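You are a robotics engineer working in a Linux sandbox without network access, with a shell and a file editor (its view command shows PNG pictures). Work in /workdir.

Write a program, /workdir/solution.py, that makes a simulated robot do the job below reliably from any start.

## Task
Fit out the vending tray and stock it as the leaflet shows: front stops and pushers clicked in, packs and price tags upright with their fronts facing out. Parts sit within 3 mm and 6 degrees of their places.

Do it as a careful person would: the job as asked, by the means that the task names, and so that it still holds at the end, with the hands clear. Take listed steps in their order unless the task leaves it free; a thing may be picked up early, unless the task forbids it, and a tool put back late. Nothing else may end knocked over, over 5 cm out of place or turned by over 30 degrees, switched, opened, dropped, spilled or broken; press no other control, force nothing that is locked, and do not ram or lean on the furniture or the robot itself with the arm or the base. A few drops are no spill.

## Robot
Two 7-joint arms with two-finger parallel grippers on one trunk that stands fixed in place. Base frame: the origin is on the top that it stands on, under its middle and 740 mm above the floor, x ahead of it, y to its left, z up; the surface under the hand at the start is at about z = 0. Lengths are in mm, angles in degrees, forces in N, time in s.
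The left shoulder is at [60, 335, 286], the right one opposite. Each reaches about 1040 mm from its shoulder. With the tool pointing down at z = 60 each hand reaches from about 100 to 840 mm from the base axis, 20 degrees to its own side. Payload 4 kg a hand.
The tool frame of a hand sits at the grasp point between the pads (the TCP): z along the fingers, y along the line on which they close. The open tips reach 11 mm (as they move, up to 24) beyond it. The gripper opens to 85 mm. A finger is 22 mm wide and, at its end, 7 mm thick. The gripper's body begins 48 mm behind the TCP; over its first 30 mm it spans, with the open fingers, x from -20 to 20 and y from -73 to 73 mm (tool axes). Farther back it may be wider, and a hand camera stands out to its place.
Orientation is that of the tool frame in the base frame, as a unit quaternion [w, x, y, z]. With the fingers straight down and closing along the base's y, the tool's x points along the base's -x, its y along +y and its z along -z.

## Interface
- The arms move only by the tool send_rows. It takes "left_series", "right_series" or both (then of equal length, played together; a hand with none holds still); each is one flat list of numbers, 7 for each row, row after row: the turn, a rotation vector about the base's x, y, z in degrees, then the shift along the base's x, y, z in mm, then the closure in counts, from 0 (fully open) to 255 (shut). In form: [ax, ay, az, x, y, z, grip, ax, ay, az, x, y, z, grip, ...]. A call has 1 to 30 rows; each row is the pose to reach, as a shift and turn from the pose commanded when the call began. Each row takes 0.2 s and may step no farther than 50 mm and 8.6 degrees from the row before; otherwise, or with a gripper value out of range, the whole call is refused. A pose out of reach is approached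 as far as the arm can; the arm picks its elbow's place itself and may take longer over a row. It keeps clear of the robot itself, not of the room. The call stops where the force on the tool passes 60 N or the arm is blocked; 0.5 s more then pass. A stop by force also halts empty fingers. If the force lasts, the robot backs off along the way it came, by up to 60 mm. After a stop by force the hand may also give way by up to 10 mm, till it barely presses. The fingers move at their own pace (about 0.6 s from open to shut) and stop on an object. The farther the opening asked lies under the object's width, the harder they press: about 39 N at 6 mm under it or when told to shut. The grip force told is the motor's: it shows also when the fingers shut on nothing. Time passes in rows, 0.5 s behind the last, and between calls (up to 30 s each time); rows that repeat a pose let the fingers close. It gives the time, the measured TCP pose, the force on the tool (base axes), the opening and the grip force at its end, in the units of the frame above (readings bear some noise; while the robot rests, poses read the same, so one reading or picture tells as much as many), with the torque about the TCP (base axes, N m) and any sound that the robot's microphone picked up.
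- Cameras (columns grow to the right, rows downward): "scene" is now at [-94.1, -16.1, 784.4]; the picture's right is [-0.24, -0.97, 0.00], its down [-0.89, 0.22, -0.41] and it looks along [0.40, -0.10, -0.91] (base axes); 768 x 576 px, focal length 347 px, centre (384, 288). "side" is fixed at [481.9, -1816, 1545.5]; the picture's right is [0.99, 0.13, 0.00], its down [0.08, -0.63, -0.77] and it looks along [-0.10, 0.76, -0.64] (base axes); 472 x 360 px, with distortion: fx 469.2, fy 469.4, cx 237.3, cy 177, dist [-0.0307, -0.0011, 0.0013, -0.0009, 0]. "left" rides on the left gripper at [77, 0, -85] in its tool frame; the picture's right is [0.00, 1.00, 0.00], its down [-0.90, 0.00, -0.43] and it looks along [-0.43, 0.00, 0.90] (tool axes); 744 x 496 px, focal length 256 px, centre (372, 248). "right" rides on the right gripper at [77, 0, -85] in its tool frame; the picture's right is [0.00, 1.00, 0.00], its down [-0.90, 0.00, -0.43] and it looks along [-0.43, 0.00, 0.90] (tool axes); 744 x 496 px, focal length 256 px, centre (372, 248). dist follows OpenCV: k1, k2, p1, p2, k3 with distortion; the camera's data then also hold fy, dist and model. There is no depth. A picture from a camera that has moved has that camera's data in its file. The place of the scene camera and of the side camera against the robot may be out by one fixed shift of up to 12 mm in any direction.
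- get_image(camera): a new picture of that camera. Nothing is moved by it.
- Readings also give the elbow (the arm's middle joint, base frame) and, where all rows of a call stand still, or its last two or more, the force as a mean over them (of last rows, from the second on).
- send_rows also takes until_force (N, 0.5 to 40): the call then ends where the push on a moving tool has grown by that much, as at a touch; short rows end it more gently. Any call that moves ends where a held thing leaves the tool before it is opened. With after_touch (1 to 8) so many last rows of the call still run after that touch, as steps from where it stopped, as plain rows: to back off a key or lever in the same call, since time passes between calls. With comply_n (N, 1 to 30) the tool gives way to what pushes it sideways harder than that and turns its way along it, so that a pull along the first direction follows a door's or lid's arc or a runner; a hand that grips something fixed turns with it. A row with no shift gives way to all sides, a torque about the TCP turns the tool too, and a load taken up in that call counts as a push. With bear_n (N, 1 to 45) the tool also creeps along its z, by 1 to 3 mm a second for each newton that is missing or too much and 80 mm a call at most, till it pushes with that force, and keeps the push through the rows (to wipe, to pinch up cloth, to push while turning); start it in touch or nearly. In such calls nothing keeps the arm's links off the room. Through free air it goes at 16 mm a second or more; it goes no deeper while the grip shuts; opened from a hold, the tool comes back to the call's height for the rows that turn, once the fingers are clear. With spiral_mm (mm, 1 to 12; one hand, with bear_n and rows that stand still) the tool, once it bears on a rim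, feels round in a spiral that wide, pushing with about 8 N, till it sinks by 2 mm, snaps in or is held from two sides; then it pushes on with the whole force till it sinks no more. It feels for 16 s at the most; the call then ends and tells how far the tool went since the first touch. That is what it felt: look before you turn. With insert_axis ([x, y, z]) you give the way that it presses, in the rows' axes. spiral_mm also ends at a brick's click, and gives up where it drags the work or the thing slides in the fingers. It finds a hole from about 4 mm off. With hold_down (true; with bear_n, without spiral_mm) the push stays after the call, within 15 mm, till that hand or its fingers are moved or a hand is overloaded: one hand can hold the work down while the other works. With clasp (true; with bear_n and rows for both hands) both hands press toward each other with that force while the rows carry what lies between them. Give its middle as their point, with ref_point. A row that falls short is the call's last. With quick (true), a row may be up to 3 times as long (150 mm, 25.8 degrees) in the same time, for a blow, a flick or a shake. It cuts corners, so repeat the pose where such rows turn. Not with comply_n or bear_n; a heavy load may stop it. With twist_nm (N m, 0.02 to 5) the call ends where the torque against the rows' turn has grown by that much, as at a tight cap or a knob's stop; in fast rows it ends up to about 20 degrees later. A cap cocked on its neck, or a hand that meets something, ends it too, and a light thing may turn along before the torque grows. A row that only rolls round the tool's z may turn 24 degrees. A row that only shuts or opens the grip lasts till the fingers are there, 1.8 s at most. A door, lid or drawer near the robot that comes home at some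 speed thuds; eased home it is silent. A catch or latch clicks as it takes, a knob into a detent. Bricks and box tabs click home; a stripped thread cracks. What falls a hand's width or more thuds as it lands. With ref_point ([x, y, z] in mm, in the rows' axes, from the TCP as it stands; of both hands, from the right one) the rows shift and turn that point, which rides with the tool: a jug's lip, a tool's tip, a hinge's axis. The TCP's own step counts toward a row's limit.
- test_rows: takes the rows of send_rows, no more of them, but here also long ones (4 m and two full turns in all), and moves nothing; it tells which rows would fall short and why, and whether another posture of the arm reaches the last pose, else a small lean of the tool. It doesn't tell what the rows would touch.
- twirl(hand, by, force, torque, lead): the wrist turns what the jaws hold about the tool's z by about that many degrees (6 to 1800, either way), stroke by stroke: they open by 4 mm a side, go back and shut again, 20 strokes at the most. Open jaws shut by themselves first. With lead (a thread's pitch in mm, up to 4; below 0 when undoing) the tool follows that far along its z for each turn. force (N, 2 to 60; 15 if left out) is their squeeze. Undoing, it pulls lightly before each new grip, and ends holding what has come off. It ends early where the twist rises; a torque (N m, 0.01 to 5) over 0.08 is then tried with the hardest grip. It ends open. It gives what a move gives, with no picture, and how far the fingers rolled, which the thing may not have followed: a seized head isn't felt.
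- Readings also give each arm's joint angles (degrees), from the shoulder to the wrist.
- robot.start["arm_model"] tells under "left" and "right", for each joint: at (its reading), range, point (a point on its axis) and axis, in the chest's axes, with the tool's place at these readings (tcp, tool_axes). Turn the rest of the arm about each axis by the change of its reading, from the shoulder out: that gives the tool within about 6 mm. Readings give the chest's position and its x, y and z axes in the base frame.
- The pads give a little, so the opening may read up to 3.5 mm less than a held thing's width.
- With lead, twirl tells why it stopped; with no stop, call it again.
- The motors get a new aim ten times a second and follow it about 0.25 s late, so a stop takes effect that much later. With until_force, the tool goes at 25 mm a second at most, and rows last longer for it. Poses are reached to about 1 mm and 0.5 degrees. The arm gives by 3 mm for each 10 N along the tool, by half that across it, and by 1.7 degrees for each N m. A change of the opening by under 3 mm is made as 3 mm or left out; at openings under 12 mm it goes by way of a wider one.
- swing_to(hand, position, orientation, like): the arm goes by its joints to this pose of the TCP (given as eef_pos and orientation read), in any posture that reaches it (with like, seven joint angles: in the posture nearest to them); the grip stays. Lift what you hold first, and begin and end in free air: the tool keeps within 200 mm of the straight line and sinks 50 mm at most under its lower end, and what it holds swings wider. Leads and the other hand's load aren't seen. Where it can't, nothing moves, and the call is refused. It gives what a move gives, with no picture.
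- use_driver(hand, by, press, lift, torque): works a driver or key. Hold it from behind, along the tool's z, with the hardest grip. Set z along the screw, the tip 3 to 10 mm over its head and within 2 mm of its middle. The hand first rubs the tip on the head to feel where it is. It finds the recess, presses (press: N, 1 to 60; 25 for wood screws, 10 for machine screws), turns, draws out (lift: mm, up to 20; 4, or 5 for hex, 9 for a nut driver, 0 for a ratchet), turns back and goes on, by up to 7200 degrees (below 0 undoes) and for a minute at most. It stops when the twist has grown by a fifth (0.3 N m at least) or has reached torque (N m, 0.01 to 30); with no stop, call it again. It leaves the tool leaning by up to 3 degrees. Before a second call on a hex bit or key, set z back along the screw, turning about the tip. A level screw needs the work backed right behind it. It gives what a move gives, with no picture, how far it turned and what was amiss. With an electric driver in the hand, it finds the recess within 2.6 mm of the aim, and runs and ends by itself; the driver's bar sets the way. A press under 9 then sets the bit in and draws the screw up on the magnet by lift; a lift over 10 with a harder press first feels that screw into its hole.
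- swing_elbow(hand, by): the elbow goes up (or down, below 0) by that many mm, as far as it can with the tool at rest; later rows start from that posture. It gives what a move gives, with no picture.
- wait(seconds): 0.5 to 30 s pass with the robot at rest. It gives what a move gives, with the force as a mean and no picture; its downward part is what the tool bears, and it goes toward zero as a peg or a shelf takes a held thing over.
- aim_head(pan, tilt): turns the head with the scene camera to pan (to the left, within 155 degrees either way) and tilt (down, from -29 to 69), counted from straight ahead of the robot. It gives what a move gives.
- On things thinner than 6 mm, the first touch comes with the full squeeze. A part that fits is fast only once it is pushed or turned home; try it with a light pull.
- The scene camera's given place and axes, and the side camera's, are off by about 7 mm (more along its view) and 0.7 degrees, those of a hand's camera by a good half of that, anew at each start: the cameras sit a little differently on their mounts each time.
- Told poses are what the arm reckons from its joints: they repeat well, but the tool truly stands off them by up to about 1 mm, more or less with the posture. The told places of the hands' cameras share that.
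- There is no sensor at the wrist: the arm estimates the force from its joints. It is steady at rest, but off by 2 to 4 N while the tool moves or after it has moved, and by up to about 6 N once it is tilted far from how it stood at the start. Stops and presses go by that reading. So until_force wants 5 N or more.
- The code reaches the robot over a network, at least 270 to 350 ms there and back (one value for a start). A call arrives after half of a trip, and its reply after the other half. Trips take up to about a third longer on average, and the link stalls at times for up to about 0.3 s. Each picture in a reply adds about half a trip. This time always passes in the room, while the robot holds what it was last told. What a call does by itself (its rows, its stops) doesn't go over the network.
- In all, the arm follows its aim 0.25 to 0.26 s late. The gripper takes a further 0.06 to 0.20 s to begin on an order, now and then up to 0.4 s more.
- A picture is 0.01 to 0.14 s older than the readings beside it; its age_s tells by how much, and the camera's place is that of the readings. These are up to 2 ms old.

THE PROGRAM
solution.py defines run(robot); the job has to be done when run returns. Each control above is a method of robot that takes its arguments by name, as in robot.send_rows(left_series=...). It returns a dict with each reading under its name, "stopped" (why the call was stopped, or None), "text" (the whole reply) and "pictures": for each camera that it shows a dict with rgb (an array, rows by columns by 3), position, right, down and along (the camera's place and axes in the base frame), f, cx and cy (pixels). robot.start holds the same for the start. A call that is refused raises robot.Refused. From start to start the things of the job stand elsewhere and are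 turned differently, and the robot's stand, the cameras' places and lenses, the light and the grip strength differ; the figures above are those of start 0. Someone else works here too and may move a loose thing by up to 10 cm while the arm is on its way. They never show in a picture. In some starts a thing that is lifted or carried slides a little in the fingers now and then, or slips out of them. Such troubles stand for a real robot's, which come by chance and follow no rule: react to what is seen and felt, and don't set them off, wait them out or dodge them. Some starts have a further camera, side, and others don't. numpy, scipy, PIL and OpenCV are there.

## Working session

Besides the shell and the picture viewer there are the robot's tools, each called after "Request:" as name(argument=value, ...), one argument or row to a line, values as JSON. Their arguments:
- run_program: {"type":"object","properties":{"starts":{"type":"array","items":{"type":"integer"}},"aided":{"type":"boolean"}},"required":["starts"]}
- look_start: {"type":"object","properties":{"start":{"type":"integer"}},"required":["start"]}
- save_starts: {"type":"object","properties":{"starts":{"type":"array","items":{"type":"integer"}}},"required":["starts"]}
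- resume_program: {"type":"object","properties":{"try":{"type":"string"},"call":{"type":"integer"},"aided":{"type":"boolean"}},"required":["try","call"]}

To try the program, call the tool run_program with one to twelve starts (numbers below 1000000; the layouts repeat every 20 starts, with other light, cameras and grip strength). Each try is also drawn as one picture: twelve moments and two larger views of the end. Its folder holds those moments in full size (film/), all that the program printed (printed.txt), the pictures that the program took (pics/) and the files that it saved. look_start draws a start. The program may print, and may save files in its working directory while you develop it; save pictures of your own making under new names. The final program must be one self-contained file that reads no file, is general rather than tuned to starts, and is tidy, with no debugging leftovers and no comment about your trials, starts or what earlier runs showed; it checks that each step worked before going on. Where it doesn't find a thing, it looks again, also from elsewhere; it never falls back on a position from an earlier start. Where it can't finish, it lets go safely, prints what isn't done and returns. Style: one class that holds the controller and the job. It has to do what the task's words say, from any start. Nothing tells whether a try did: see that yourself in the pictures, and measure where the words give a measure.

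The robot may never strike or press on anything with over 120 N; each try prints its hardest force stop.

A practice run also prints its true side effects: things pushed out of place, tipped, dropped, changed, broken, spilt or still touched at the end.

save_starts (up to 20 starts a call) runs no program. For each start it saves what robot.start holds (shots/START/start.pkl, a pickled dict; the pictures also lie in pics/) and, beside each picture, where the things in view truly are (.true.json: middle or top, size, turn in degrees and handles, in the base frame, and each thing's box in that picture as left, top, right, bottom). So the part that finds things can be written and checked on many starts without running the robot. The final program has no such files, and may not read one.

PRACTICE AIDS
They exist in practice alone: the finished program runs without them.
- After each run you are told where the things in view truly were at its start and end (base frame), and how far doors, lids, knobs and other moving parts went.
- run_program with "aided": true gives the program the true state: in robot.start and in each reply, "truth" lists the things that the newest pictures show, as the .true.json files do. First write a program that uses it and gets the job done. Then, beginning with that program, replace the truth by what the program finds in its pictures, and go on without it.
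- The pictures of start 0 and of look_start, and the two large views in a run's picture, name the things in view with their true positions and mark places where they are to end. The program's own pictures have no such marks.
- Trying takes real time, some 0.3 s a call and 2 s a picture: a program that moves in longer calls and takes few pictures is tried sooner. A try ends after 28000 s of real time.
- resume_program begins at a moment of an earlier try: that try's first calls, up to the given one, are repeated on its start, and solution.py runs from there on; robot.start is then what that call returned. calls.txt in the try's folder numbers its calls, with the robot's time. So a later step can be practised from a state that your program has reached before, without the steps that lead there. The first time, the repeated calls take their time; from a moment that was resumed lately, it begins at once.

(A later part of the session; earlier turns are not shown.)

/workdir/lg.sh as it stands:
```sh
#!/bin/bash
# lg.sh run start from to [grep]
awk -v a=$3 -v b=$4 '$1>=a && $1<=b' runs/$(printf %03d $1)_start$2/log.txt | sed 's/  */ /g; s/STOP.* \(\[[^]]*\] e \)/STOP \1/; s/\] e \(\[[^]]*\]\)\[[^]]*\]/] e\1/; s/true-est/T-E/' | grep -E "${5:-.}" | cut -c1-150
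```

Request:
run_program(
  starts=[61,62,64,65,68,69,71,73,74,76,78,79],
)

```text
start 61: the program ran to its end; ended at 981 s after 480 calls; force stops 0; side effects: none; picture: runs/017_start61/film.png
truly, at the start (base frame, mm): lane divider middle [395.0, 319.0, 24.0], turned -80.0 degrees; lane divider middle [398.0, 277.0, 24.0], turned -90.0 degrees; lane divider middle [397.0, 242.0, 24.0], turned -90.0 degrees; lane divider middle [408.0, 181.0, 20.0], turned -97.0 degrees; price tag middle [463.0, -75.0, 20.0], turned -90.0 degrees; small battery pack middle [286.0, -227.0, 37.0], turned 103.0 degrees; small battery pack middle [181.0, -234.0, 37.0], turned -127.0 degrees; price tag middle [463.0, 75.0, 20.0], turned -90.0 degrees; wall charger pack middle [503.0, -381.0, 53.0], turned 72.0 degrees; price tag middle [463.0, 0.0, 20.0], turned -90.0 degrees; data cable pack middle [375.0, -210.0, 37.0], turned -121.0 degrees; data cable pack middle [438.0, -198.0, 37.0], turned -66.0 degrees; front stop middle [155.0, 184.0, 15.0], turned -62.0 degrees; lane pusher middle [372.0, 377.0, 25.0], turned -64.0 degrees; front stop middle [282.0, 230.0, 15.0], turned -101.0 degrees; lane pusher middle [526.0, 346.0, 25.0], turned -118.0 degrees
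truly, at the end (base frame, mm): lane divider middle [327.0, 99.0, 32.0], turned -90.0 degrees; lane divider middle [328.0, 39.0, 32.0], turned -90.0 degrees; lane divider middle [327.0, -40.0, 32.0], turned -90.0 degrees; lane divider middle [328.0, -101.0, 32.0], turned 90.0 degrees; price tag middle [235.0, 69.0, 28.0], turned -90.0 degrees; small battery pack middle [286.0, 70.0, 49.0], turned -90.0 degrees; small battery pack middle [313.0, 70.0, 49.0], turned -90.0 degrees; price tag middle [235.0, -1.0, 28.0], turned -90.0 degrees; wall charger pack middle [299.0, -1.0, 65.0], turned -90.0 degrees; price tag middle [236.0, -70.0, 28.0], turned -90.0 degrees; data cable pack middle [314.0, -70.0, 49.0], turned -90.0 degrees; data cable pack middle [286.0, -70.0, 49.0], turned -90.0 degrees; front stop middle [264.0, 70.0, 27.0], turned -90.0 degrees; lane pusher middle [341.0, 0.0, 37.0], turned -90.0 degrees; front stop middle [264.0, 0.0, 27.0], turned -90.0 degrees; lane pusher middle [341.0, 70.0, 37.0], turned -90.0 degrees
The tray is fitted out and stocked.
cpu 185 clock 981.0

start 62: the program ran to its end; ended at 1020 s after 512 calls; force stops 0; side effects: none; picture: runs/017_start62/film.png
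truly, at the start (base frame, mm): lane divider middle [398.0, 211.0, 24.0], turned -90.0 degrees; lane divider middle [398.0, 177.0, 24.0], turned -90.0 degrees; lane divider middle [398.0, 143.0, 24.0], turned -90.0 degrees; lane divider middle [412.0, 69.0, 5.0], turned -90.0 degrees; price tag middle [463.0, -175.0, 20.0], turned -90.0 degrees; small battery pack middle [156.0, -217.0, 37.0], turned -53.0 degrees; small battery pack middle [197.0, -388.0, 37.0], turned -52.0 degrees; price tag middle [463.0, -25.0, 20.0], turned -90.0 degrees; wall charger pack middle [403.0, -480.0, 53.0], turned -79.0 degrees; price tag middle [463.0, -100.0, 20.0], turned -90.0 degrees; data cable pack middle [471.0, -294.0, 37.0], turned -149.0 degrees; data cable pack middle [390.0, -391.0, 37.0], turned 126.0 degrees; front stop middle [165.0, -2.0, 3.0], turned 11.0 degrees; lane pusher middle [344.0, 324.0, 25.0], turned -115.0 degrees; front stop middle [159.0, 74.0, 15.0], turned -78.0 degrees; lane pusher middle [500.0, 252.0, 25.0], turned -108.0 degrees
truly, at the end (base frame, mm): lane divider middle [328.0, -201.0, 32.0], turned 90.0 degrees; lane divider middle [328.0, -60.0, 32.0], turned -90.0 degrees; lane divider middle [328.0, -140.0, 32.0], turned -90.0 degrees; lane divider middle [328.0, 0.0, 32.0], turned -90.0 degrees; price tag middle [235.0, -30.0, 28.0], turned -90.0 degrees; small battery pack middle [313.0, -30.0, 49.0], turned -90.0 degrees; small battery pack middle [286.0, -30.0, 49.0], turned -91.0 degrees; price tag middle [235.0, -101.0, 28.0], turned -90.0 degrees; wall charger pack middle [300.0, -100.0, 65.0], turned -90.0 degrees; price tag middle [235.0, -171.0, 28.0], turned -90.0 degrees; data cable pack middle [314.0, -170.0, 49.0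], turned -90.0 degrees; data cable pack middle [287.0, -170.0, 49.0], turned -90.0 degrees; front stop middle [264.0, -171.0, 27.0], turned -90.0 degrees; lane pusher middle [341.0, -101.0, 37.0], turned -90.0 degrees; front stop middle [264.0, -101.0, 27.0], turned -90.0 degrees; lane pusher middle [341.0, -31.0, 37.0], turned -90.0 degrees
The tray is fitted out and stocked.
cpu 170 clock 1019.6

start 64: the program ran to its end; ended at 1217 s after 572 calls; force stops 0; side effects: none; picture: runs/017_start64/film.png
truly, at the start (base frame, mm): lane divider middle [357.0, 346.0, 20.0], turned -95.0 degrees; lane divider middle [342.0, 277.0, 24.0], turned -90.0 degrees; lane divider middle [348.0, 243.0, 24.0], turned -90.0 degrees; lane divider middle [348.0, 209.0, 24.0], turned -90.0 degrees; price tag middle [413.0, -75.0, 20.0], turned -90.0 degrees; small battery pack middle [162.0, -224.0, 37.0], turned -94.0 degrees; small battery pack middle [237.0, -289.0, 37.0], turned -79.0 degrees; price tag middle [413.0, 75.0, 20.0], turned -90.0 degrees; wall charger pack middle [332.0, -396.0, 53.0], turned -78.0 degrees; price tag middle [413.0, 0.0, 20.0], turned -90.0 degrees; data cable pack middle [404.0, -190.0, 37.0], turned -77.0 degrees; data cable pack middle [411.0, -273.0, 37.0], turned -125.0 degrees; front stop middle [208.0, 211.0, 3.0], turned -87.0 degrees; lane pusher middle [296.0, 432.0, 25.0], turned -103.0 degrees; front stop middle [177.0, 332.0, 3.0], turned -121.0 degrees; lane pusher middle [512.0, 299.0, 25.0], turned -105.0 degrees
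truly, at the end (base frame, mm): lane divider middle [278.0, 40.0, 32.0], turned 90.0 degrees; lane divider middle [277.0, 101.0, 32.0], turned -90.0 degrees; lane divider middle [277.0, -40.0, 32.0], turned -90.0 degrees; lane divider middle [278.0, -99.0, 32.0], turned -90.0 degrees; price tag middle [184.0, 70.0, 28.0], turned -90.0 degrees; small battery pack middle [236.0, 71.0, 49.0], turned -90.0 degrees; small battery pack middle [263.0, 71.0, 49.0], turned -90.0 degrees; price tag middle [185.0, 0.0, 28.0], turned -89.0 degrees; wall charger pack middle [249.0, 0.0, 65.0], turned -90.0 degrees; price tag middle [185.0, -70.0, 28.0], turned -90.0 degrees; data cable pack middle [265.0, -70.0, 49.0], turned -90.0 degrees; data cable pack middle [236.0, -69.0, 49.0], turned -90.0 degrees; front stop middle [213.0, 0.0, 27.0], turned -90.0 degrees; lane pusher middle [291.0, 0.0, 37.0], turned -90.0 degrees; front stop middle [213.0, -70.0, 27.0], turned -90.0 degrees; lane pusher middle [291.0, 70.0, 37.0], turned -90.0 degrees
white divider at x -8, y 100: the divider left the hand
white divider at x -8, y 100: a divider is not where it was
white divider at x -8, y 100: the divider does not go into its place
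white divider at x -8, y 100: the divider left the hand
The tray is fitted out and stocked.
cpu 228 clock 1217.3

start 65: the program ran to its end; ended at 1022 s after 494 calls; force stops 0; side effects: none; picture: runs/017_start65/film.png
truly, at the start (base frame, mm): lane divider middle [422.0, 299.0, 20.0], turned -88.0 degrees; lane divider middle [398.0, 227.0, 24.0], turned -90.0 degrees; lane divider middle [398.0, 193.0, 24.0], turned -90.0 degrees; lane divider middle [384.0, 127.0, 20.0], turned -93.0 degrees; price tag middle [463.0, -125.0, 20.0], turned -90.0 degrees; small battery pack middle [150.0, -241.0, 37.0], turned 155.0 degrees; small battery pack middle [241.0, -318.0, 37.0], turned -27.0 degrees; price tag middle [463.0, 25.0, 20.0], turned -90.0 degrees; wall charger pack middle [434.0, -444.0, 53.0], turned -112.0 degrees; price tag middle [463.0, -50.0, 20.0], turned -90.0 degrees; data cable pack middle [302.0, -294.0, 37.0], turned 99.0 degrees; data cable pack middle [424.0, -342.0, 37.0], turned -108.0 degrees; front stop middle [120.0, 105.0, 3.0], turned -173.0 degrees; lane pusher middle [370.0, 377.0, 25.0], turned -104.0 degrees; front stop middle [192.0, 205.0, 15.0], turned -121.0 degrees; lane pusher middle [455.0, 352.0, 25.0], turned -105.0 degrees
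truly, at the end (base frame, mm): lane divider middle [328.0, 50.0, 32.0], turned -90.0 degrees; lane divider middle [327.0, -10.0, 32.0], turned -90.0 degrees; lane divider middle [328.0, -90.0, 32.0], turned -90.0 degrees; lane divider middle [328.0, -150.0, 32.0], turned 90.0 degrees; price tag middle [235.0, 19.0, 28.0], turned -90.0 degrees; small battery pack middle [286.0, 20.0, 49.0], turned -90.0 degrees; small battery pack middle [314.0, 20.0, 49.0], turned -90.0 degrees; price tag middle [235.0, -50.0, 28.0], turned -90.0 degrees; wall charger pack middle [300.0, -50.0, 65.0], turned -90.0 degrees; price tag middle [235.0, -119.0, 28.0], turned -90.0 degrees; data cable pack middle [315.0, -121.0, 49.0], turned -90.0 degrees; data cable pack middle [286.0, -120.0, 49.0], turned -90.0 degrees; front stop middle [264.0, -120.0, 27.0], turned -90.0 degrees; lane pusher middle [341.0, -50.0, 37.0], turned -90.0 degrees; front stop middle [264.0, 20.0, 27.0], turned -89.0 degrees; lane pusher middle [341.0, 20.0, 37.0], turned -90.0 degrees
The tray is fitted out and stocked.
cpu 172 clock 1021.5

start 68: the program ran to its end; ended at 4003 s after 1808 calls; force stops 0; side effects: none; picture: runs/017_start68/film.png
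truly, at the start (base frame, mm): lane divider middle [401.0, 402.0, 2.0], turned 87.0 degrees; lane divider middle [398.0, 327.0, 24.0], turned -90.0 degrees; lane divider middle [398.0, 293.0, 24.0], turned -90.0 degrees; lane divider middle [398.0, 259.0, 24.0], turned -90.0 degrees; price tag middle [463.0, -25.0, 20.0], turned -90.0 degrees; small battery pack middle [202.0, -166.0, 37.0], turned -120.0 degrees; small battery pack middle [286.0, -185.0, 37.0], turned -90.0 degrees; price tag middle [463.0, 125.0, 20.0], turned -90.0 degrees; wall charger pack middle [424.0, -213.0, 53.0], turned -84.0 degrees; price tag middle [463.0, 50.0, 20.0], turned -90.0 degrees; data cable pack middle [335.0, -162.0, 37.0], turned -88.0 degrees; data cable pack middle [342.0, -257.0, 37.0], turned -106.0 degrees; front stop middle [208.0, 253.0, 15.0], turned -80.0 degrees; lane pusher middle [367.0, 462.0, 25.0], turned -87.0 degrees; front stop middle [154.0, 297.0, 15.0], turned -112.0 degrees; lane pusher middle [435.0, 445.0, 25.0], turned -86.0 degrees
truly, at the end (base frame, mm): lane divider middle [327.0, 151.0, 32.0], turned 90.0 degrees; lane divider middle [327.0, 90.0, 32.0], turned 90.0 degrees; lane divider middle [327.0, 11.0, 32.0], turned 90.0 degrees; lane divider middle [608.0, 290.0, 20.0], turned -90.0 degrees; price tag middle [463.0, -26.0, 20.0], turned -90.0 degrees; small battery pack middle [202.0, -166.0, 37.0], turned -120.0 degrees; small battery pack middle [286.0, -185.0, 37.0], turned -90.0 degrees; price tag middle [463.0, 125.0, 20.0], turned -90.0 degrees; wall charger pack middle [424.0, -213.0, 53.0], turned -84.0 degrees; price tag middle [463.0, 50.0, 20.0], turned -90.0 degrees; data cable pack middle [335.0, -162.0, 37.0],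 turned -88.0 degrees; data cable pack middle [342.0, -257.0, 37.0], turned -106.0 degrees; front stop middle [263.0, 120.0, 27.0], turned -91.0 degrees; lane pusher middle [340.0, -20.0, 37.0], turned -90.0 degrees; front stop middle [263.0, -20.0, 27.0], turned -91.0 degrees; lane pusher middle [341.0, 120.0, 37.0], turned -90.0 degrees
orange pusher at x 6, y 70: the pusher left the hand
purple price tag at x -100, y 70: the price tag left the hand
purple price tag at x -100, y 70: the price tag does not stay in one place
purple price tag at x -100, y 70: the fingers closed to 0.0 mm on a price tag 4 mm wide
purple price tag at x -100, y 70: the price tag does not stay in one place
purple price tag at x -100, y 70: the price tag does not stay in one place
purple price tag at x -100, y 70: the fingers closed to 0.0 mm on a price tag 4 mm wide
purple price tag at x -100, y 70: the price tag does not stay in one place
purple price tag at x -100, y 70: the price tag does not stay in one place
purple price tag at x -100, y 70: the price tag cannot be grasped where it is
white divider at x -8, y -100: the divider left the hand
purple price tag at x -100, y 70: the divider left the hand
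Not done: white divider at x -8, y -100; purple price tag at x -100, y 70; red price tag at x -100, y 0; teal price tag at x -100, y -70; purple small pack at x -22, y 70; purple small pack at x -49, y 70; teal small pack at x -22, y -70; teal small pack at x -49, y -70; red large pack at x -36, y 0
cpu 873 clock 4002.4

start 69: the program ran to its end; ended at 1050 s after 491 calls; force stops 0; side effects: none; picture: runs/017_start69/film.png
truly, at the start (base frame, mm): lane divider middle [406.0, 289.0, 20.0], turned -92.0 degrees; lane divider middle [398.0, 227.0, 24.0], turned -90.0 degrees; lane divider middle [398.0, 193.0, 24.0], turned -90.0 degrees; lane divider middle [385.0, 130.0, 20.0], turned -90.0 degrees; price tag middle [463.0, -125.0, 20.0], turned -90.0 degrees; small battery pack middle [161.0, -207.0, 37.0], turned -127.0 degrees; small battery pack middle [167.0, -316.0, 37.0], turned -73.0 degrees; price tag middle [463.0, 25.0, 20.0], turned -90.0 degrees; wall charger pack middle [398.0, -437.0, 53.0], turned -112.0 degrees; price tag middle [463.0, -50.0, 20.0], turned -90.0 degrees; data cable pack middle [435.0, -262.0, 37.0], turned 117.0 degrees; data cable pack middle [334.0, -304.0, 37.0], turned -55.0 degrees; front stop middle [234.0, 183.0, 15.0], turned -80.0 degrees; lane pusher middle [380.0, 331.0, 25.0], turned -94.0 degrees; front stop middle [212.0, 256.0, 15.0], turned -68.0 degrees; lane pusher middle [473.0, 373.0, 25.0], turned -108.0 degrees
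truly, at the end (base frame, mm): lane divider middle [328.0, 50.0, 32.0], turned 90.0 degrees; lane divider middle [328.0, -10.0, 32.0], turned 90.0 degrees; lane divider middle [327.0, -91.0, 32.0], turned 90.0 degrees; lane divider middle [328.0, -151.0, 32.0], turned 90.0 degrees; price tag middle [235.0, 19.0, 28.0], turned -90.0 degrees; small battery pack middle [314.0, 19.0, 49.0], turned -90.0 degrees; small battery pack middle [286.0, 19.0, 49.0], turned -91.0 degrees; price tag middle [235.0, -51.0, 28.0], turned -90.0 degrees; wall charger pack middle [300.0, -51.0, 65.0], turned -90.0 degrees; price tag middle [235.0, -121.0, 28.0], turned -90.0 degrees; data cable pack middle [286.0, -121.0, 49.0], turned -90.0 degrees; data cable pack middle [314.0, -121.0, 49.0], turned -90.0 degrees; front stop middle [263.0, 19.0, 27.0], turned -90.0 degrees; lane pusher middle [341.0, -50.0, 37.0], turned -90.0 degrees; front stop middle [263.0, -51.0, 27.0], turned -90.0 degrees; lane pusher middle [341.0, 19.0, 37.0], turned -90.0 degrees
The tray is fitted out and stocked.
cpu 172 clock 1049.7

start 71: the program ran to its end; ended at 992 s after 477 calls; force stops 0; side effects: none; picture: runs/017_start71/film.png
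truly, at the start (base frame, mm): lane divider middle [422.0, 300.0, 20.0], turned -90.0 degrees; lane divider middle [398.0, 227.0, 24.0], turned -90.0 degrees; lane divider middle [398.0, 193.0, 24.0], turned -90.0 degrees; lane divider middle [398.0, 159.0, 24.0], turned -90.0 degrees; price tag middle [463.0, -125.0, 20.0], turned -90.0 degrees; small battery pack middle [260.0, -267.0, 37.0], turned -133.0 degrees; small battery pack middle [145.0, -347.0, 37.0], turned -101.0 degrees; price tag middle [463.0, 25.0, 20.0], turned -90.0 degrees; wall charger pack middle [442.0, -368.0, 53.0], turned -95.0 degrees; price tag middle [463.0, -50.0, 20.0], turned -90.0 degrees; data cable pack middle [456.0, -238.0, 37.0], turned 143.0 degrees; data cable pack middle [249.0, -355.0, 37.0], turned -91.0 degrees; front stop middle [244.0, 159.0, 3.0], turned 25.0 degrees; lane pusher middle [375.0, 349.0, 25.0], turned -101.0 degrees; front stop middle [142.0, 228.0, 15.0], turned -119.0 degrees; lane pusher middle [503.0, 361.0, 25.0], turned -91.0 degrees
truly, at the end (base frame, mm): lane divider middle [328.0, 49.0, 32.0], turned 90.0 degrees; lane divider middle [327.0, -11.0, 32.0], turned -90.0 degrees; lane divider middle [327.0, -91.0, 32.0], turned 90.0 degrees; lane divider middle [327.0, -151.0, 32.0], turned 90.0 degrees; price tag middle [235.0, 20.0, 28.0], turned -90.0 degrees; small battery pack middle [314.0, 19.0, 49.0], turned -90.0 degrees; small battery pack middle [287.0, 19.0, 49.0], turned -91.0 degrees; price tag middle [235.0, -50.0, 28.0], turned -90.0 degrees; wall charger pack middle [299.0, -51.0, 65.0], turned -90.0 degrees; price tag middle [235.0, -121.0, 28.0], turned -90.0 degrees; data cable pack middle [315.0, -120.0, 49.0],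 turned -90.0 degrees; data cable pack middle [286.0, -120.0, 49.0], turned -90.0 degrees; front stop middle [263.0, -120.0, 27.0], turned -90.0 degrees; lane pusher middle [341.0, -51.0, 37.0], turned -90.0 degrees; front stop middle [263.0, -50.0, 27.0], turned -90.0 degrees; lane pusher middle [341.0, 19.0, 37.0], turned -90.0 degrees
The tray is fitted out and stocked.
cpu 182 clock 991.7

start 73: the program ran to its end; ended at 964 s after 474 calls; force stops 0; side effects: none; picture: runs/017_start73/film.png
truly, at the start (base frame, mm): lane divider middle [405.0, 285.0, 20.0], turned -87.0 degrees; lane divider middle [412.0, 261.0, 24.0], turned -90.0 degrees; lane divider middle [398.0, 193.0, 24.0], turned -90.0 degrees; lane divider middle [403.0, 130.0, 20.0], turned -91.0 degrees; price tag middle [463.0, -125.0, 20.0], turned -90.0 degrees; small battery pack middle [215.0, -260.0, 37.0], turned -110.0 degrees; small battery pack middle [248.0, -370.0, 37.0], turned -101.0 degrees; price tag middle [463.0, 25.0, 20.0], turned -90.0 degrees; wall charger pack middle [437.0, -358.0, 53.0], turned -106.0 degrees; price tag middle [463.0, -50.0, 20.0], turned -90.0 degrees; data cable pack middle [438.0, -260.0, 37.0], turned -88.0 degrees; data cable pack middle [312.0, -279.0, 37.0], turned -1.0 degrees; front stop middle [186.0, 102.0, 15.0], turned -93.0 degrees; lane pusher middle [336.0, 337.0, 25.0], turned -86.0 degrees; front stop middle [271.0, 218.0, 15.0], turned -79.0 degrees; lane pusher middle [385.0, 374.0, 25.0], turned -72.0 degrees
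truly, at the end (base frame, mm): lane divider middle [328.0, 50.0, 32.0], turned -90.0 degrees; lane divider middle [328.0, -11.0, 32.0], turned -90.0 degrees; lane divider middle [328.0, -91.0, 32.0], turned 90.0 degrees; lane divider middle [328.0, -151.0, 32.0], turned 90.0 degrees; price tag middle [235.0, 19.0, 28.0], turned -90.0 degrees; small battery pack middle [313.0, 19.0, 49.0], turned -90.0 degrees; small battery pack middle [286.0, 20.0, 49.0], turned -91.0 degrees; price tag middle [235.0, -51.0, 28.0], turned -90.0 degrees; wall charger pack middle [299.0, -51.0, 65.0], turned -90.0 degrees; price tag middle [235.0, -120.0, 28.0], turned -90.0 degrees; data cable pack middle [286.0, -121.0, 49.0], turned -90.0 degrees; data cable pack middle [314.0, -120.0, 49.0], turned -90.0 degrees; front stop middle [264.0, 19.0, 27.0], turned -90.0 degrees; lane pusher middle [341.0, -51.0, 37.0], turned -90.0 degrees; front stop middle [264.0, -51.0, 27.0], turned -90.0 degrees; lane pusher middle [341.0, 19.0, 37.0], turned -90.0 degrees
The tray is fitted out and stocked.
cpu 178 clock 964.3

start 74: the program ran to its end; ended at 1151 s after 542 calls; force stops 0; side effects: none; picture: runs/017_start74/film.png
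truly, at the start (base frame, mm): lane divider middle [298.0, 261.0, 24.0], turned -90.0 degrees; lane divider middle [298.0, 227.0, 24.0], turned -90.0 degrees; lane divider middle [298.0, 193.0, 24.0], turned -90.0 degrees; lane divider middle [275.0, 121.0, 20.0], turned -99.0 degrees; price tag middle [363.0, -125.0, 20.0], turned -90.0 degrees; small battery pack middle [63.0, -194.0, 37.0], turned -112.0 degrees; small battery pack middle [178.0, -306.0, 37.0], turned -73.0 degrees; price tag middle [363.0, 25.0, 20.0], turned -90.0 degrees; wall charger pack middle [397.0, -452.0, 53.0], turned -30.0 degrees; price tag middle [363.0, -50.0, 20.0], turned -90.0 degrees; data cable pack middle [260.0, -273.0, 37.0], turned -171.0 degrees; data cable pack middle [280.0, -394.0, 37.0], turned -72.0 degrees; front stop middle [147.0, 157.0, 3.0], turned -155.0 degrees; lane pusher middle [282.0, 361.0, 25.0], turned -86.0 degrees; front stop middle [40.0, 136.0, 15.0], turned -109.0 degrees; lane pusher middle [409.0, 334.0, 25.0], turned -75.0 degrees
truly, at the end (base frame, mm): lane divider middle [227.0, 50.0, 32.0], turned -90.0 degrees; lane divider middle [227.0, -11.0, 32.0], turned -90.0 degrees; lane divider middle [227.0, -91.0, 32.0], turned -90.0 degrees; lane divider middle [227.0, -151.0, 32.0], turned 90.0 degrees; price tag middle [135.0, 19.0, 28.0], turned -90.0 degrees; small battery pack middle [213.0, 19.0, 49.0], turned -90.0 degrees; small battery pack middle [184.0, 20.0, 49.0], turned -90.0 degrees; price tag middle [135.0, -50.0, 28.0], turned -90.0 degrees; wall charger pack middle [200.0, -50.0, 65.0], turned -90.0 degrees; price tag middle [135.0, -120.0, 28.0], turned -90.0 degrees; data cable pack middle [213.0, -121.0, 49.0],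 turned -90.0 degrees; data cable pack middle [186.0, -120.0, 49.0], turned -90.0 degrees; front stop middle [163.0, -50.0, 27.0], turned -90.0 degrees; lane pusher middle [241.0, -50.0, 37.0], turned -90.0 degrees; front stop middle [163.0, 20.0, 27.0], turned -90.0 degrees; lane pusher middle [241.0, 20.0, 37.0], turned -90.0 degrees
blue front stop at x -72, y -70: the front stop left the hand
orange pusher at x 6, y 0: the pusher left the hand
The tray is fitted out and stocked.
cpu 204 clock 1150.3

start 76: the program ran to its end; ended at 1016 s after 495 calls; force stops 0; side effects: none; picture: runs/017_start76/film.png
truly, at the start (base frame, mm): lane divider middle [383.0, 384.0, 20.0], turned -86.0 degrees; lane divider middle [398.0, 327.0, 24.0], turned -90.0 degrees; lane divider middle [398.0, 293.0, 24.0], turned -90.0 degrees; lane divider middle [398.0, 259.0, 24.0], turned -90.0 degrees; price tag middle [463.0, -25.0, 20.0], turned -90.0 degrees; small battery pack middle [160.0, -154.0, 37.0], turned -82.0 degrees; small battery pack middle [266.0, -208.0, 37.0], turned -100.0 degrees; price tag middle [463.0, 125.0, 20.0], turned -90.0 degrees; wall charger pack middle [408.0, -314.0, 53.0], turned 68.0 degrees; price tag middle [463.0, 50.0, 20.0], turned -90.0 degrees; data cable pack middle [435.0, -188.0, 37.0], turned -83.0 degrees; data cable pack middle [266.0, -276.0, 37.0], turned 154.0 degrees; front stop middle [196.0, 259.0, 15.0], turned -98.0 degrees; lane pusher middle [380.0, 486.0, 25.0], turned -91.0 degrees; front stop middle [248.0, 358.0, 15.0], turned -74.0 degrees; lane pusher middle [435.0, 437.0, 25.0], turned -73.0 degrees
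truly, at the end (base frame, mm): lane divider middle [328.0, 150.0, 32.0], turned -90.0 degrees; lane divider middle [328.0, 90.0, 32.0], turned -90.0 degrees; lane divider middle [327.0, 10.0, 32.0], turned 90.0 degrees; lane divider middle [327.0, -50.0, 32.0], turned -90.0 degrees; price tag middle [235.0, 120.0, 28.0], turned -90.0 degrees; small battery pack middle [315.0, 120.0, 49.0], turned -90.0 degrees; small battery pack middle [286.0, 120.0, 49.0], turned -90.0 degrees; price tag middle [235.0, 50.0, 28.0], turned -90.0 degrees; wall charger pack middle [300.0, 50.0, 65.0], turned -90.0 degrees; price tag middle [235.0, -20.0, 28.0], turned -90.0 degrees; data cable pack middle [315.0, -19.0, 49.0], turned -90.0 degrees; data cable pack middle [285.0, -20.0, 49.0], turned -90.0 degrees; front stop middle [263.0, 120.0, 27.0], turned -90.0 degrees; lane pusher middle [341.0, 120.0, 37.0], turned -90.0 degrees; front stop middle [263.0, -20.0, 27.0], turned -90.0 degrees; lane pusher middle [341.0, 50.0, 37.0], turned -90.0 degrees
The tray is fitted out and stocked.
cpu 174 clock 1015.5

start 78: the program ran to its end; ended at 1032 s after 504 calls; force stops 0; side effects: none; picture: runs/017_start78/film.png
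truly, at the start (base frame, mm): lane divider middle [395.0, 291.0, 20.0], turned -92.0 degrees; lane divider middle [398.0, 227.0, 24.0], turned -90.0 degrees; lane divider middle [398.0, 193.0, 24.0], turned -90.0 degrees; lane divider middle [421.0, 120.0, 5.0], turned -131.0 degrees; price tag middle [463.0, -125.0, 20.0], turned -90.0 degrees; small battery pack middle [272.0, -280.0, 37.0], turned 62.0 degrees; small battery pack middle [152.0, -253.0, 37.0], turned -104.0 degrees; price tag middle [463.0, 25.0, 20.0], turned -90.0 degrees; wall charger pack middle [453.0, -415.0, 53.0], turned -83.0 degrees; price tag middle [463.0, -50.0, 20.0], turned -90.0 degrees; data cable pack middle [445.0, -271.0, 37.0], turned -120.0 degrees; data cable pack middle [363.0, -285.0, 37.0], turned -105.0 degrees; front stop middle [266.0, 157.0, 3.0], turned -178.0 degrees; lane pusher middle [365.0, 375.0, 25.0], turned -110.0 degrees; front stop middle [224.0, 276.0, 15.0], turned -130.0 degrees; lane pusher middle [509.0, 314.0, 25.0], turned -100.0 degrees
truly, at the end (base frame, mm): lane divider middle [328.0, -10.0, 32.0], turned 90.0 degrees; lane divider middle [328.0, -90.0, 32.0], turned 90.0 degrees; lane divider middle [328.0, -150.0, 32.0], turned 90.0 degrees; lane divider middle [328.0, 50.0, 32.0], turned -90.0 degrees; price tag middle [236.0, 20.0, 28.0], turned -90.0 degrees; small battery pack middle [314.0, 20.0, 49.0], turned -90.0 degrees; small battery pack middle [286.0, 20.0, 49.0], turned -90.0 degrees; price tag middle [235.0, -50.0, 28.0], turned -90.0 degrees; wall charger pack middle [300.0, -49.0, 65.0], turned -90.0 degrees; price tag middle [235.0, -120.0, 28.0], turned -90.0 degrees; data cable pack middle [286.0, -120.0, 49.0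], turned -90.0 degrees; data cable pack middle [315.0, -120.0, 49.0], turned -90.0 degrees; front stop middle [264.0, -120.0, 27.0], turned -90.0 degrees; lane pusher middle [341.0, -50.0, 37.0], turned -90.0 degrees; front stop middle [264.0, 20.0, 27.0], turned -90.0 degrees; lane pusher middle [341.0, 20.0, 37.0], turned -90.0 degrees
The tray is fitted out and stocked.
cpu 174 clock 1031.4

start 79: the program ran to its end; ended at 1564 s after 767 calls; force stops 0; side effects: none; picture: runs/017_start79/film.png
truly, at the start (base frame, mm): lane divider middle [462.0, 297.0, 2.0], turned 100.0 degrees; lane divider middle [398.0, 227.0, 24.0], turned -90.0 degrees; lane divider middle [398.0, 193.0, 24.0], turned -90.0 degrees; lane divider middle [398.0, 131.0, 20.0], turned -84.0 degrees; price tag middle [463.0, -125.0, 20.0], turned -90.0 degrees; small battery pack middle [162.0, -187.0, 37.0], turned -138.0 degrees; small battery pack middle [165.0, -344.0, 37.0], turned -58.0 degrees; price tag middle [463.0, 25.0, 20.0], turned -90.0 degrees; wall charger pack middle [393.0, -454.0, 53.0], turned -56.0 degrees; price tag middle [463.0, -50.0, 20.0], turned -90.0 degrees; data cable pack middle [402.0, -284.0, 37.0], turned -14.0 degrees; data cable pack middle [241.0, -325.0, 37.0], turned 175.0 degrees; front stop middle [151.0, 59.0, 3.0], turned -150.0 degrees; lane pusher middle [359.0, 359.0, 25.0], turned -88.0 degrees; front stop middle [163.0, 205.0, 15.0], turned -90.0 degrees; lane pusher middle [419.0, 367.0, 25.0], turned -118.0 degrees
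truly, at the end (base frame, mm): lane divider middle [328.0, 51.0, 32.0], turned 90.0 degrees; lane divider middle [328.0, -10.0, 32.0], turned 90.0 degrees; lane divider middle [328.0, -90.0, 32.0], turned 90.0 degrees; lane divider middle [328.0, -150.0, 32.0], turned -90.0 degrees; price tag middle [236.0, 21.0, 28.0], turned -90.0 degrees; small battery pack middle [316.0, 20.0, 49.0], turned -90.0 degrees; small battery pack middle [286.0, 19.0, 49.0], turned -91.0 degrees; price tag middle [235.0, -50.0, 28.0], turned -90.0 degrees; wall charger pack middle [299.0, -50.0, 65.0], turned -90.0 degrees; price tag middle [235.0, -120.0, 28.0], turned -90.0 degrees; data cable pack middle [285.0, -119.0, 49.0], turned -90.0 degrees; data cable pack middle [313.0, -119.0, 49.0], turned -90.0 degrees; front stop middle [264.0, -120.0, 27.0], turned -91.0 degrees; lane pusher middle [341.0, 20.0, 37.0], turned -91.0 degrees; front stop middle [264.0, -50.0, 27.0], turned -91.0 degrees; lane pusher middle [341.0, -120.0, 37.0], turned -90.0 degrees
blue front stop at x -72, y 0: the front stop left the hand
orange pusher at x 6, y 70: the pusher left the hand
orange pusher at x 6, y -70: the pusher left the hand
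teal price tag at x -100, y -70: the price tag left the hand
teal price tag at x -100, y -70: the price tag does not stay in one place
teal price tag at x -100, y -70: the price tag does not stay in one place
teal price tag at x -100, y -70: the price tag does not stay in one place
purple small pack at x -22, y 70: the small pack does not go into its place
teal small pack at x -49, y -70: the small pack is off by 2.5 mm and 0.1 degrees
The tray is fitted out and stocked.
cpu 296 clock 1563.5
```

```bash
cd /workdir; grep -nE "!!|== fill|^ *[0-9.]+ - (search|move_aside|put_down|hand_over)" runs/017_start68/log.txt | sed 's/  */ /g' | cut -c1-130 | sed -n '10,70p'
```

```text
335: 437.6 - put_down
341: 455.4 == fill ['blue front stop at x -72, y -70'] call 218
372: 499.0 == fill ['orange pusher at x 6, y 70'] call 240
391: 527.7 !! send the pusher left the hand
392: 527.7 == fill ['orange pusher at x 6, y 70'] call 252
395: 530.7 - search
437: 575.7 == fill ['orange pusher at x 6, y 0'] call 281
459: 594.3 - hand_over
488: 647.8 == fill ['orange pusher at x 6, y -70'] call 318
505: 674.7 - hand_over
536: 729.5 == fill ['purple price tag at x -100, y 70'] call 360
553: 747.3 !! send the price tag left the hand
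554: 747.3 == fill ['purple price tag at x -100, y 70'] call 370
557: 750.4 - search
623: 801.5 !! pick the price tag does not stay in one place
624: 801.5 == fill ['purple price tag at x -100, y 70'] call 403
627: 806.5 - search
686: 863.2 !! pick the fingers closed to 0.0 mm on a price tag 4 mm wide
687: 863.2 == fill ['purple price tag at x -100, y 70'] call 432
690: 866.2 - search
758: 942.2 !! pick the price tag does not stay in one place
759: 942.2 == fill ['purple price tag at x -100, y 70'] call 467
762: 947.4 - search
831:1023.6 !! pick the price tag does not stay in one place
832:1023.6 == fill ['purple price tag at x -100, y 70'] call 502
834:1023.6 - search
900:1087.9 !! pick the fingers closed to 0.0 mm on a price tag 4 mm wide
901:1087.9 == fill ['purple price tag at x -100, y 70'] call 536
904:1090.9 - search
973:1156.2 !! pick the price tag does not stay in one place
974:1156.2 == fill ['purple price tag at x -100, y 70'] call 568
976:1156.2 - search
1042:1230.9 !! pick the price tag does not stay in one place
1043:1230.9 == fill ['purple price tag at x -100, y 70'] call 600
1045:1230.9 - search
1093:1279.9 !! pick the price tag cannot be grasped where it is
1094:1279.9 == fill ['purple price tag at x -100, y 70'] call 619
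1096:1279.9 - search
1099:1279.9 - move_aside
1121:1306.1 - put_down
1127:1327.3 == fill ['white divider at x -8, y -100'] call 635
1156:1369.0 == fill ['purple price tag at x -100, y 70'] call 657
1159:1369.0 - move_aside
1181:1392.2 - put_down
1187:1414.3 == fill ['white divider at x -8, y -100'] call 673
1220:1460.0 == fill ['purple price tag at x -100, y 70'] call 698
1223:1460.0 - move_aside
1245:1484.0 - put_down
1251:1505.8 == fill ['white divider at x -8, y -100'] call 714
1280:1547.7 == fill ['purple price tag at x -100, y 70'] call 736
1283:1547.7 - move_aside
1305:1571.1 - put_down
1311:1592.7 == fill ['white divider at x -8, y -100'] call 752
1340:1634.8 == fill ['purple price tag at x -100, y 70'] call 774
1343:1634.8 - move_aside
1365:1658.1 - put_down
1371:1679.5 == fill ['white divider at x -8, y -100'] call 790
1400:1720.6 == fill ['purple price tag at x -100, y 70'] call 812
1403:1720.6 - move_aside
1425:1743.7 - put_down
1431:1765.3 == fill ['white divider at x -8, y -100'] call 828
```

View /workdir/runs/017_start68/film.png

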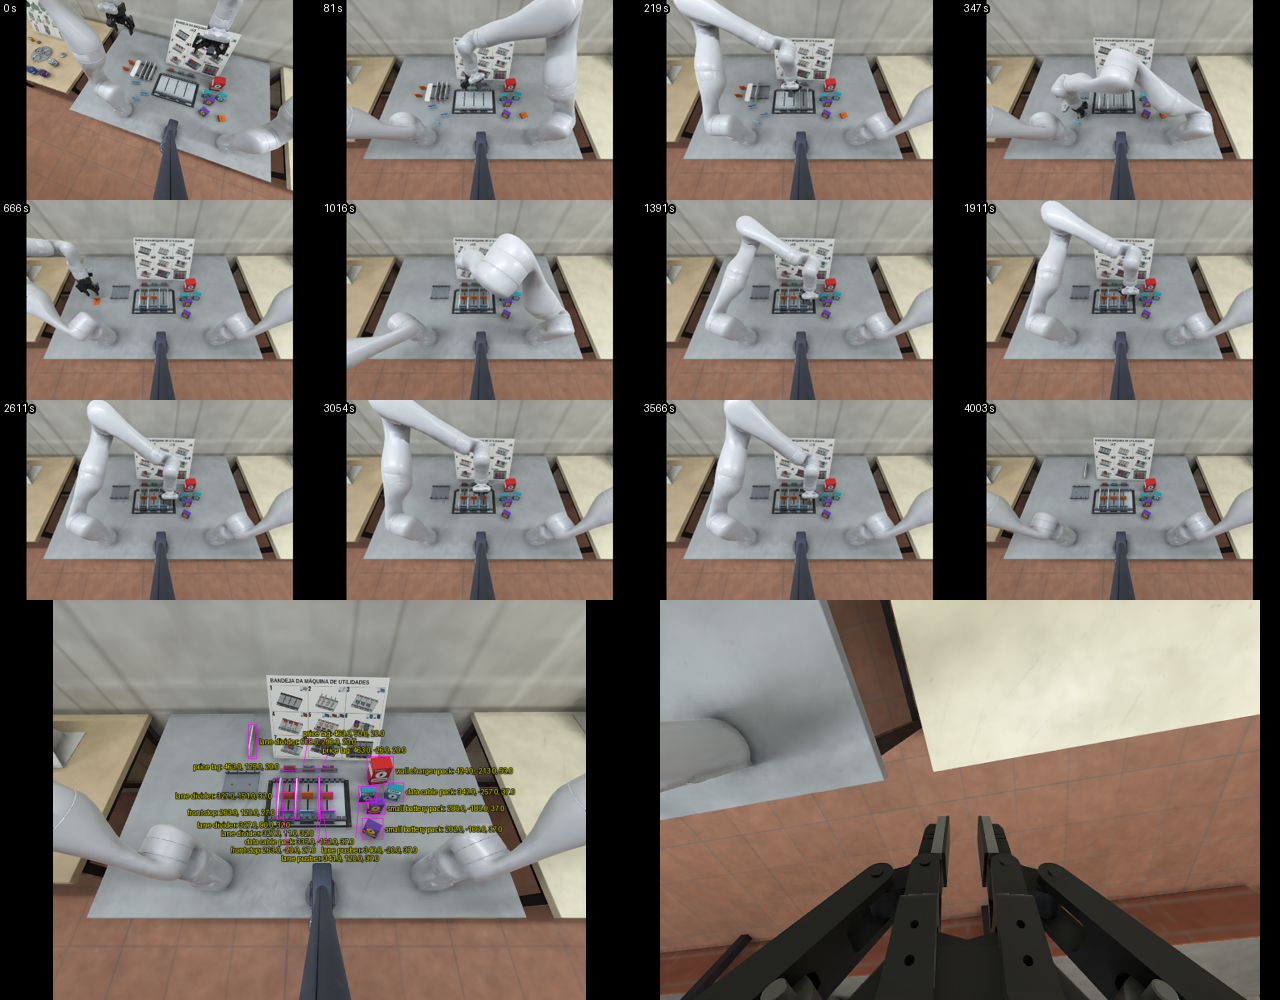

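```bash
cd /workdir && ./lg.sh 17 68 729 945 'note.*tag|look|plan|!!|- |==' | cut -c1-110
```

```text
 729.5 == fill ['purple price tag at x -100, y 70'] call 360
 729.5 plan right 0.4 [461.7 -24.9 47.1] lean 0 open 18 cpu 1.0
 729.5 plan right 0.3 [461.7 -24.9 47.1] lean 0 open 18 cpu 1.0
 735.0 look 53 right call 363 [ 49 36 19 89 -13 57 64]
 735.0 note purple price tag [462.4 -24.2 20. ] t0 m0.91 sh0.96 L0 
 735.0 note red price tag [462.3 125.3 20. ] t0 m0.83 sh0.90 L1 
 735.0 note teal price tag [462.6 50.3 20. ] t0 m0.89 sh0.99 L0 
 735.0 plan right -0.7 [462.4 -24.2 47.1] lean 0 open 18 cpu 1.0
 738.3 look 54 right call 366 [ 49 39 19 92 -15 51 66]
 738.3 note purple price tag [462.3 -24.4 20. ] t0 m0.88 sh0.96 L0 
 738.3 note teal price tag [462.2 50.4 20. ] t0 m0.83 sh1.00 L0 
 738.3 plan right -0.7 [462.3 -24.4 47.1] lean 0 open 18 cpu 1.0
 747.3 !! send the price tag left the hand
 747.3 == fill ['purple price tag at x -100, y 70'] call 370
 747.3 - free_hands
 750.4 - search
 750.4 - view_of
 753.3 look 55 right call 374 [ 48 29 22 87 -11 66 66]
 753.3 note purple price tag [462.3 -23.6 29.3] t3 m0.87 sh1.00 L1 
 753.3 plan right 0.3 [461.2 -24.2 56.3] lean 3 open 18 cpu 1.0
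 753.3 plan right 0.2 [461.2 -24.2 56.3] lean 3 open 18 cpu 1.0
 758.8 look 56 right call 377 [ 50 34 19 92 -13 53 64]
 758.8 note purple price tag [461.4 -19.2 37.1] t16 m0.87 sh1.00 L0 
 758.8 note red price tag [462.8 125.3 20.1] t1 m0.76 sh0.95 L1 
 758.8 note teal price tag [462.1 50. 20. ] t0 m0.89 sh0.98 L1 
 758.8 plan right -0.1 [461.2 -11.9 63.2] lean 16 open 18 cpu 1.0
 762.6 look 57 right call 380 [59 46 25 78 -5 68 53]
 762.6 note purple price tag [461.8 -14.3 35.5] t28 m0.81 sh1.00 L0 
 762.6 note teal price tag [462.6 50.6 20. ] t0 m0.88 sh0.99 L1 
 762.6 - view_of
 767.8 look 58 right call 383 [ 38 31 -4 93 2 56 138]
 767.8 note purple price tag [462.9 -25.9 31.3] t28 m0.73 sh1.00 L1 
 767.8 note red price tag [461.9 124.4 20. ] t0 m0.71 sh0.82 L5 
 767.8 - view_of
 775.3 look 59 right call 386 [ 57 42 42 80 -29 68 -12]
 775.3 note purple price tag [464.3 -24.3 28.7] t10 m0.83 sh1.00 L1 
 775.3 note red price tag [463.1 124.5 20. ] t0 m0.85 sh0.80 L1 
 775.3 note teal price tag [463. 49.5 20. ] t0 m0.80 sh0.80 L1 
 775.3 - view_of
 777.5 look 60 right call 388 [ 58 42 42 82 -29 68 -12]
 777.5 note purple price tag [463.2 -25.5 28.5] t11 m0.80 sh1.00 L1 
 777.5 note red price tag [462.6 124.9 20. ] t0 m0.86 sh0.83 L1 
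 777.5 note teal price tag [462.5 49.6 20. ] t0 m0.81 sh0.83 L1 
 777.5 plan right 0.4 [468.3 -25.9 55.1] lean 11 open 18 cpu 1.0
 784.0 look 61 right call 391 [ 42 42 16 78 -18 72 68]
 784.0 note purple price tag [461.9 -21.9 27.2] t4 m0.76 sh1.00 L1 
 784.0 note red price tag [462.6 125.2 20. ] t0 m0.79 sh0.85 L1 
 784.0 note teal price tag [462.2 50.2 20. ] t0 m0.81 sh0.92 L1 
 784.0 plan right -0.7 [463.3 -23.1 54.2] lean 4 open 18 cpu 1.0
 787.9 look 62 right call 394 [ 45 40 17 90 -18 55 68]
 787.9 note purple price tag [462.5 -19.5 40.9] t47 m0.81 sh1.00 L0 
 787.9 note teal price tag [461.8 50.1 20. ] t0 m0.79 sh0.97 L0 
 787.9 plan right 1.9 [463. -38.6 63.5] lean 32 open 18 cpu 0.9
 792.7 look 63 right call 397 [ 15 32 -3 107 -47 42 108]
 792.7 note purple price tag [461.8 -25.4 29.3] t1 m0.85 sh1.00 L0 
 792.7 note red price tag [461.7 125.2 20. ] t0 m0.84 sh0.93 L0 
 792.7 note teal price tag [462. 50. 20.] t0 m0.86 sh0.96 L0 
 792.7 plan right 0.3 [461.6 -25.7 56.4] lean 1 open 18 cpu 1.0
 797.6 look 64 right call 400 [ 49 36 20 90 -14 57 65]
 797.6 note purple price tag [461.7 -19.2 36.9] t15 m0.83 sh1.00 L0 
 797.6 note red price tag [462.2 125.1 20. ] t0 m0.76 sh0.91 L0 
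 797.6 note teal price tag [462.4 50.1 20. ] t0 m0.85 sh1.00 L0 
 797.6 plan right -0.1 [461.7 -12. 63. ] lean 15 open 18 cpu 1.0
 801.5 look 65 right call 403 [58 47 24 77 -6 69 53]
 801.5 note purple price tag [461.7 -16.5 37.6] t35 m0.79 sh1.00 L0 
 801.5 note teal price tag [462.4 50.7 20. ] t0 m0.89 sh0.99 L0 
 801.5 plan right 1.8 [462.4 -30.2 63.8] lean 20 open 18 cpu 0.9
 801.5 !! pick the price tag does not stay in one place
 801.5 == fill ['purple price tag at x -100, y 70'] call 403
 801.5 - free_hands
 806.5 - search
 806.5 plan right 1.8 [462.4 -30.2 63.8] lean 20 open 18 cpu 0.9
 806.5 plan right 0.8 [462.4 -30.2 63.8] lean 20 open 18 cpu 0.9
 815.0 look 66 right call 407 [ 59 40 54 102 -59 64 -70]
 815.0 note purple price tag [461.9 -33.6 36. ] t28 m0.84 sh1.00 L1 
 815.0 note teal price tag [462.2 50.1 20. ] t0 m0.91 sh0.91 L0 
 815.0 plan right 0.9 [462. -46.2 59.9] lean 28 open 18 cpu 1.0
 823.6 look 67 right call 410 [ 29 31 14 107 -50 46 110]
 823.6 note purple price tag [461.7 -25. 34.8] t8 m0.79 sh1.00 L0 
 823.6 note red price tag [462.3 125. 20. ] t0 m0.83 sh0.92 L0 
 823.6 note teal price tag [462. 50.3 20. ] t0 m0.86 sh0.98 L0 
 823.6 plan right -0.2 [461.7 -28.9 61.6] lean 8 open 18 cpu 1.0
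 827.5 look 68 right call 413 [ 50 37 27 97 -31 50 82]
 827.5 note purple price tag [461.7 -21.5 33.4] t14 m0.86 sh1.00 L0 
 827.5 note red price tag [461.7 125.3 20. ] t0 m0.77 sh0.92 L0 
 827.5 note teal price tag [462.4 50.1 20. ] t0 m0.90 sh1.00 L0 
 827.5 - view_of
 832.7 look 69 right call 416 [ 64 45 54 82 -37 71 -6]
 832.7 note purple price tag [466.6 -24.4 31.4] t8 m0.81 sh1.00 L1 
 832.7 note red price tag [462.8 125.1 20. ] t0 m0.88 sh0.82 L1 
 832.7 note teal price tag [463.2 49.6 20. ] t0 m0.81 sh0.83 L1 
 832.7 - view_of
 839.7 look 70 right call 419 [ 45 31 9 93 -6 57 146]
 839.7 note purple price tag [463.1 -25.5 30.7] t28 m0.67 sh1.00 L1 
 839.7 note red price tag [462.2 124.1 20. ] t0 m0.74 sh0.81 L4 
 839.7 note teal price tag [462.2 49.7 20. ] t0 m0.70 sh0.83 L4 
 839.7 - view_of
 842.4 look 71 right call 421 [ 45 31 9 92 -6 57 146]
 842.4 note purple price tag [463.1 -25.4 30.3] t27 m0.71 sh1.00 L0 
 842.4 note red price tag [462.1 124. 20. ] t0 m0.75 sh0.82 L4 
 842.4 note teal price tag [461.7 49.5 20. ] t0 m0.67 sh0.83 L5 
 842.4 plan right 1.6 [449.8 -21.6 56.5] lean 31 open 18 cpu 0.8
 848.8 look 72 right call 424 [ 90 44 54 101 -6 42 43]
 848.8 note purple price tag [463.7 -22.8 28.8] t16 m0.63 sh1.00 L0 
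 848.8 note teal price tag [462.3 50.4 20. ] t0 m0.75 sh0.87 L7 
 848.8 plan right -0.1 [456.6 -21.2 54.9] lean 16 open 18 cpu 0.7
 852.8 look 73 right call 427 [ 70 38 37 103 -15 37 59]
 852.8 note purple price tag [461.7 -23. 34.2] t22 m0.66 sh0.82 L0 
 852.8 note teal price tag [462.1 50.5 20. ] t0 m0.74 sh0.89 L5 
 852.8 plan right 0.2 [456.8 -29.6 62.6] lean 11 open 18 cpu 0.9
 863.2 !! pick the fingers closed to 0.0 mm on a price tag 4 mm wide
 863.2 == fill ['purple price tag at x -100, y 70'] call 432
 863.2 - free_hands
 866.2 - search
 866.2 plan left 2.3 [457.4 -32.3 59.3] lean 22 open 18 cpu 1.0
 866.2 plan right 0.7 [456.8 -29.6 62.6] lean 11 open 18 cpu 0.9
 882.5 look 74 left call 438 [ 26 64 -67 69 67 100 0]
 882.5 note purple price tag [460.7 -32.6 37.1] t39 m0.73 sh1.00 L1 
 882.5 note teal price tag [462.9 50.3 20. ] t0 m0.79 sh0.84 L1 
 882.5 plan right 2.4 [460.5 -48.1 62.3] lean 24 open 18 cpu 1.0
 899.5 look 75 right call 443 [ 33 30 16 107 -45 45 106]
 899.5 note purple price tag [461.6 -26. 29.5] t7 m0.86 sh1.00 L0 
 899.5 note red price tag [462.3 124.5 20. ] t0 m0.87 sh0.91 L1 
 899.5 note teal price tag [462.5 50. 20. ] t0 m0.83 sh0.96 L1 
 899.5 plan right 0.3 [461.3 -22.6 56.4] lean 7 open 18 cpu 1.0
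 908.2 look 76 right call 446 [ 77 56 73 85 -46 78 -92]
 908.2 note purple price tag [462. -28.2 33.7] t14 m0.87 sh1.00 L0 
 908.2 note red price tag [463. 124.7 20. ] t0 m0.84 sh0.89 L1 
 908.2 note teal price tag [462.8 50.2 20. ] t0 m0.86 sh0.94 L0 
 908.2 plan right -0.1 [462. -34.7 60. ] lean 14 open 18 cpu 0.9
 912.4 look 77 right call 449 [ 67 45 65 100 -59 69 -72]
 912.4 note purple price tag [462. -32.8 34. ] t19 m0.89 sh1.00 L0 
 912.4 note teal price tag [462.3 50. 20. ] t0 m0.92 sh0.90 L0 
 912.4 plan right -0.5 [462. -41.7 59.6] lean 19 open 18 cpu 1.0
 915.9 look 78 right call 452 [ 63 46 61 105 -67 67 -62]
 915.9 note purple price tag [461.7 -37. 37.3] t28 m0.79 sh1.00 L0 
 915.9 note teal price tag [462.2 49.3 20. ] t0 m0.84 sh0.89 L0 
 915.9 - view_of
 921.2 look 79 right call 455 [ 63 45 53 82 -37 71 -6]
 921.2 note purple price tag [463.6 -24.6 28.5] t11 m0.81 sh1.00 L1 
 921.2 note red price tag [462.7 125. 20. ] t0 m0.85 sh0.81 L1 
 921.2 note teal price tag [463. 49.8 20. ] t0 m0.82 sh0.83 L1 
 921.2 - view_of
 928.7 look 80 right call 458 [ 45 30 8 93 -5 56 145]
 928.7 note purple price tag [463. -25.2 31.3] t29 m0.71 sh1.00 L1 
 928.7 note red price tag [462. 124.3 20. ] t0 m0.75 sh0.83 L5 
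 928.7 note teal price tag [461.8 49.9 20. ] t0 m0.66 sh0.83 L4 
 928.7 - view_of
 931.4 look 81 right call 461 [ 44 31 8 92 -5 57 146]
 931.4 note purple price tag [463.4 -24.5 30.3] t27 m0.69 sh1.00 L1 
 931.4 note red price tag [462.3 124.3 20. ] t0 m0.74 sh0.82 L4 
 931.4 note teal price tag [462. 49.4 20. ] t0 m0.69 sh0.83 L4 
 931.4 plan right 1.6 [450. -20.1 56.2] lean 32 open 18 cpu 0.8
 938.1 look 82 right call 464 [ 89 44 52 100 -3 44 40]
 938.1 note purple price tag [463.2 -24.2 28.9] t15 m0.62 sh1.00 L0 
 938.1 note teal price tag [461.9 50.5 20. ] t0 m0.73 sh0.86 L7 
 938.1 plan right 0.9 [455.7 -19.6 57.1] lean 22 open 18 cpu 0.6
 942.2 look 83 right call 467 [ 77 46 43 92 -10 52 50]
 942.2 note purple price tag [459.6 -14.1 33.5] t15 m0.59 sh1.00 L2 
 942.2 note teal price tag [462.3 50.1 20. ] t0 m0.69 sh0.90 L5 
 942.2 plan left 2.1 [459.1 -20.9 59.7] lean 15 open 18 cpu 0.9
 942.2 !! pick the price tag does not stay in one place
 942.2 == fill ['purple price tag at x -100, y 70'] call 467
 942.2 - free_hands
```

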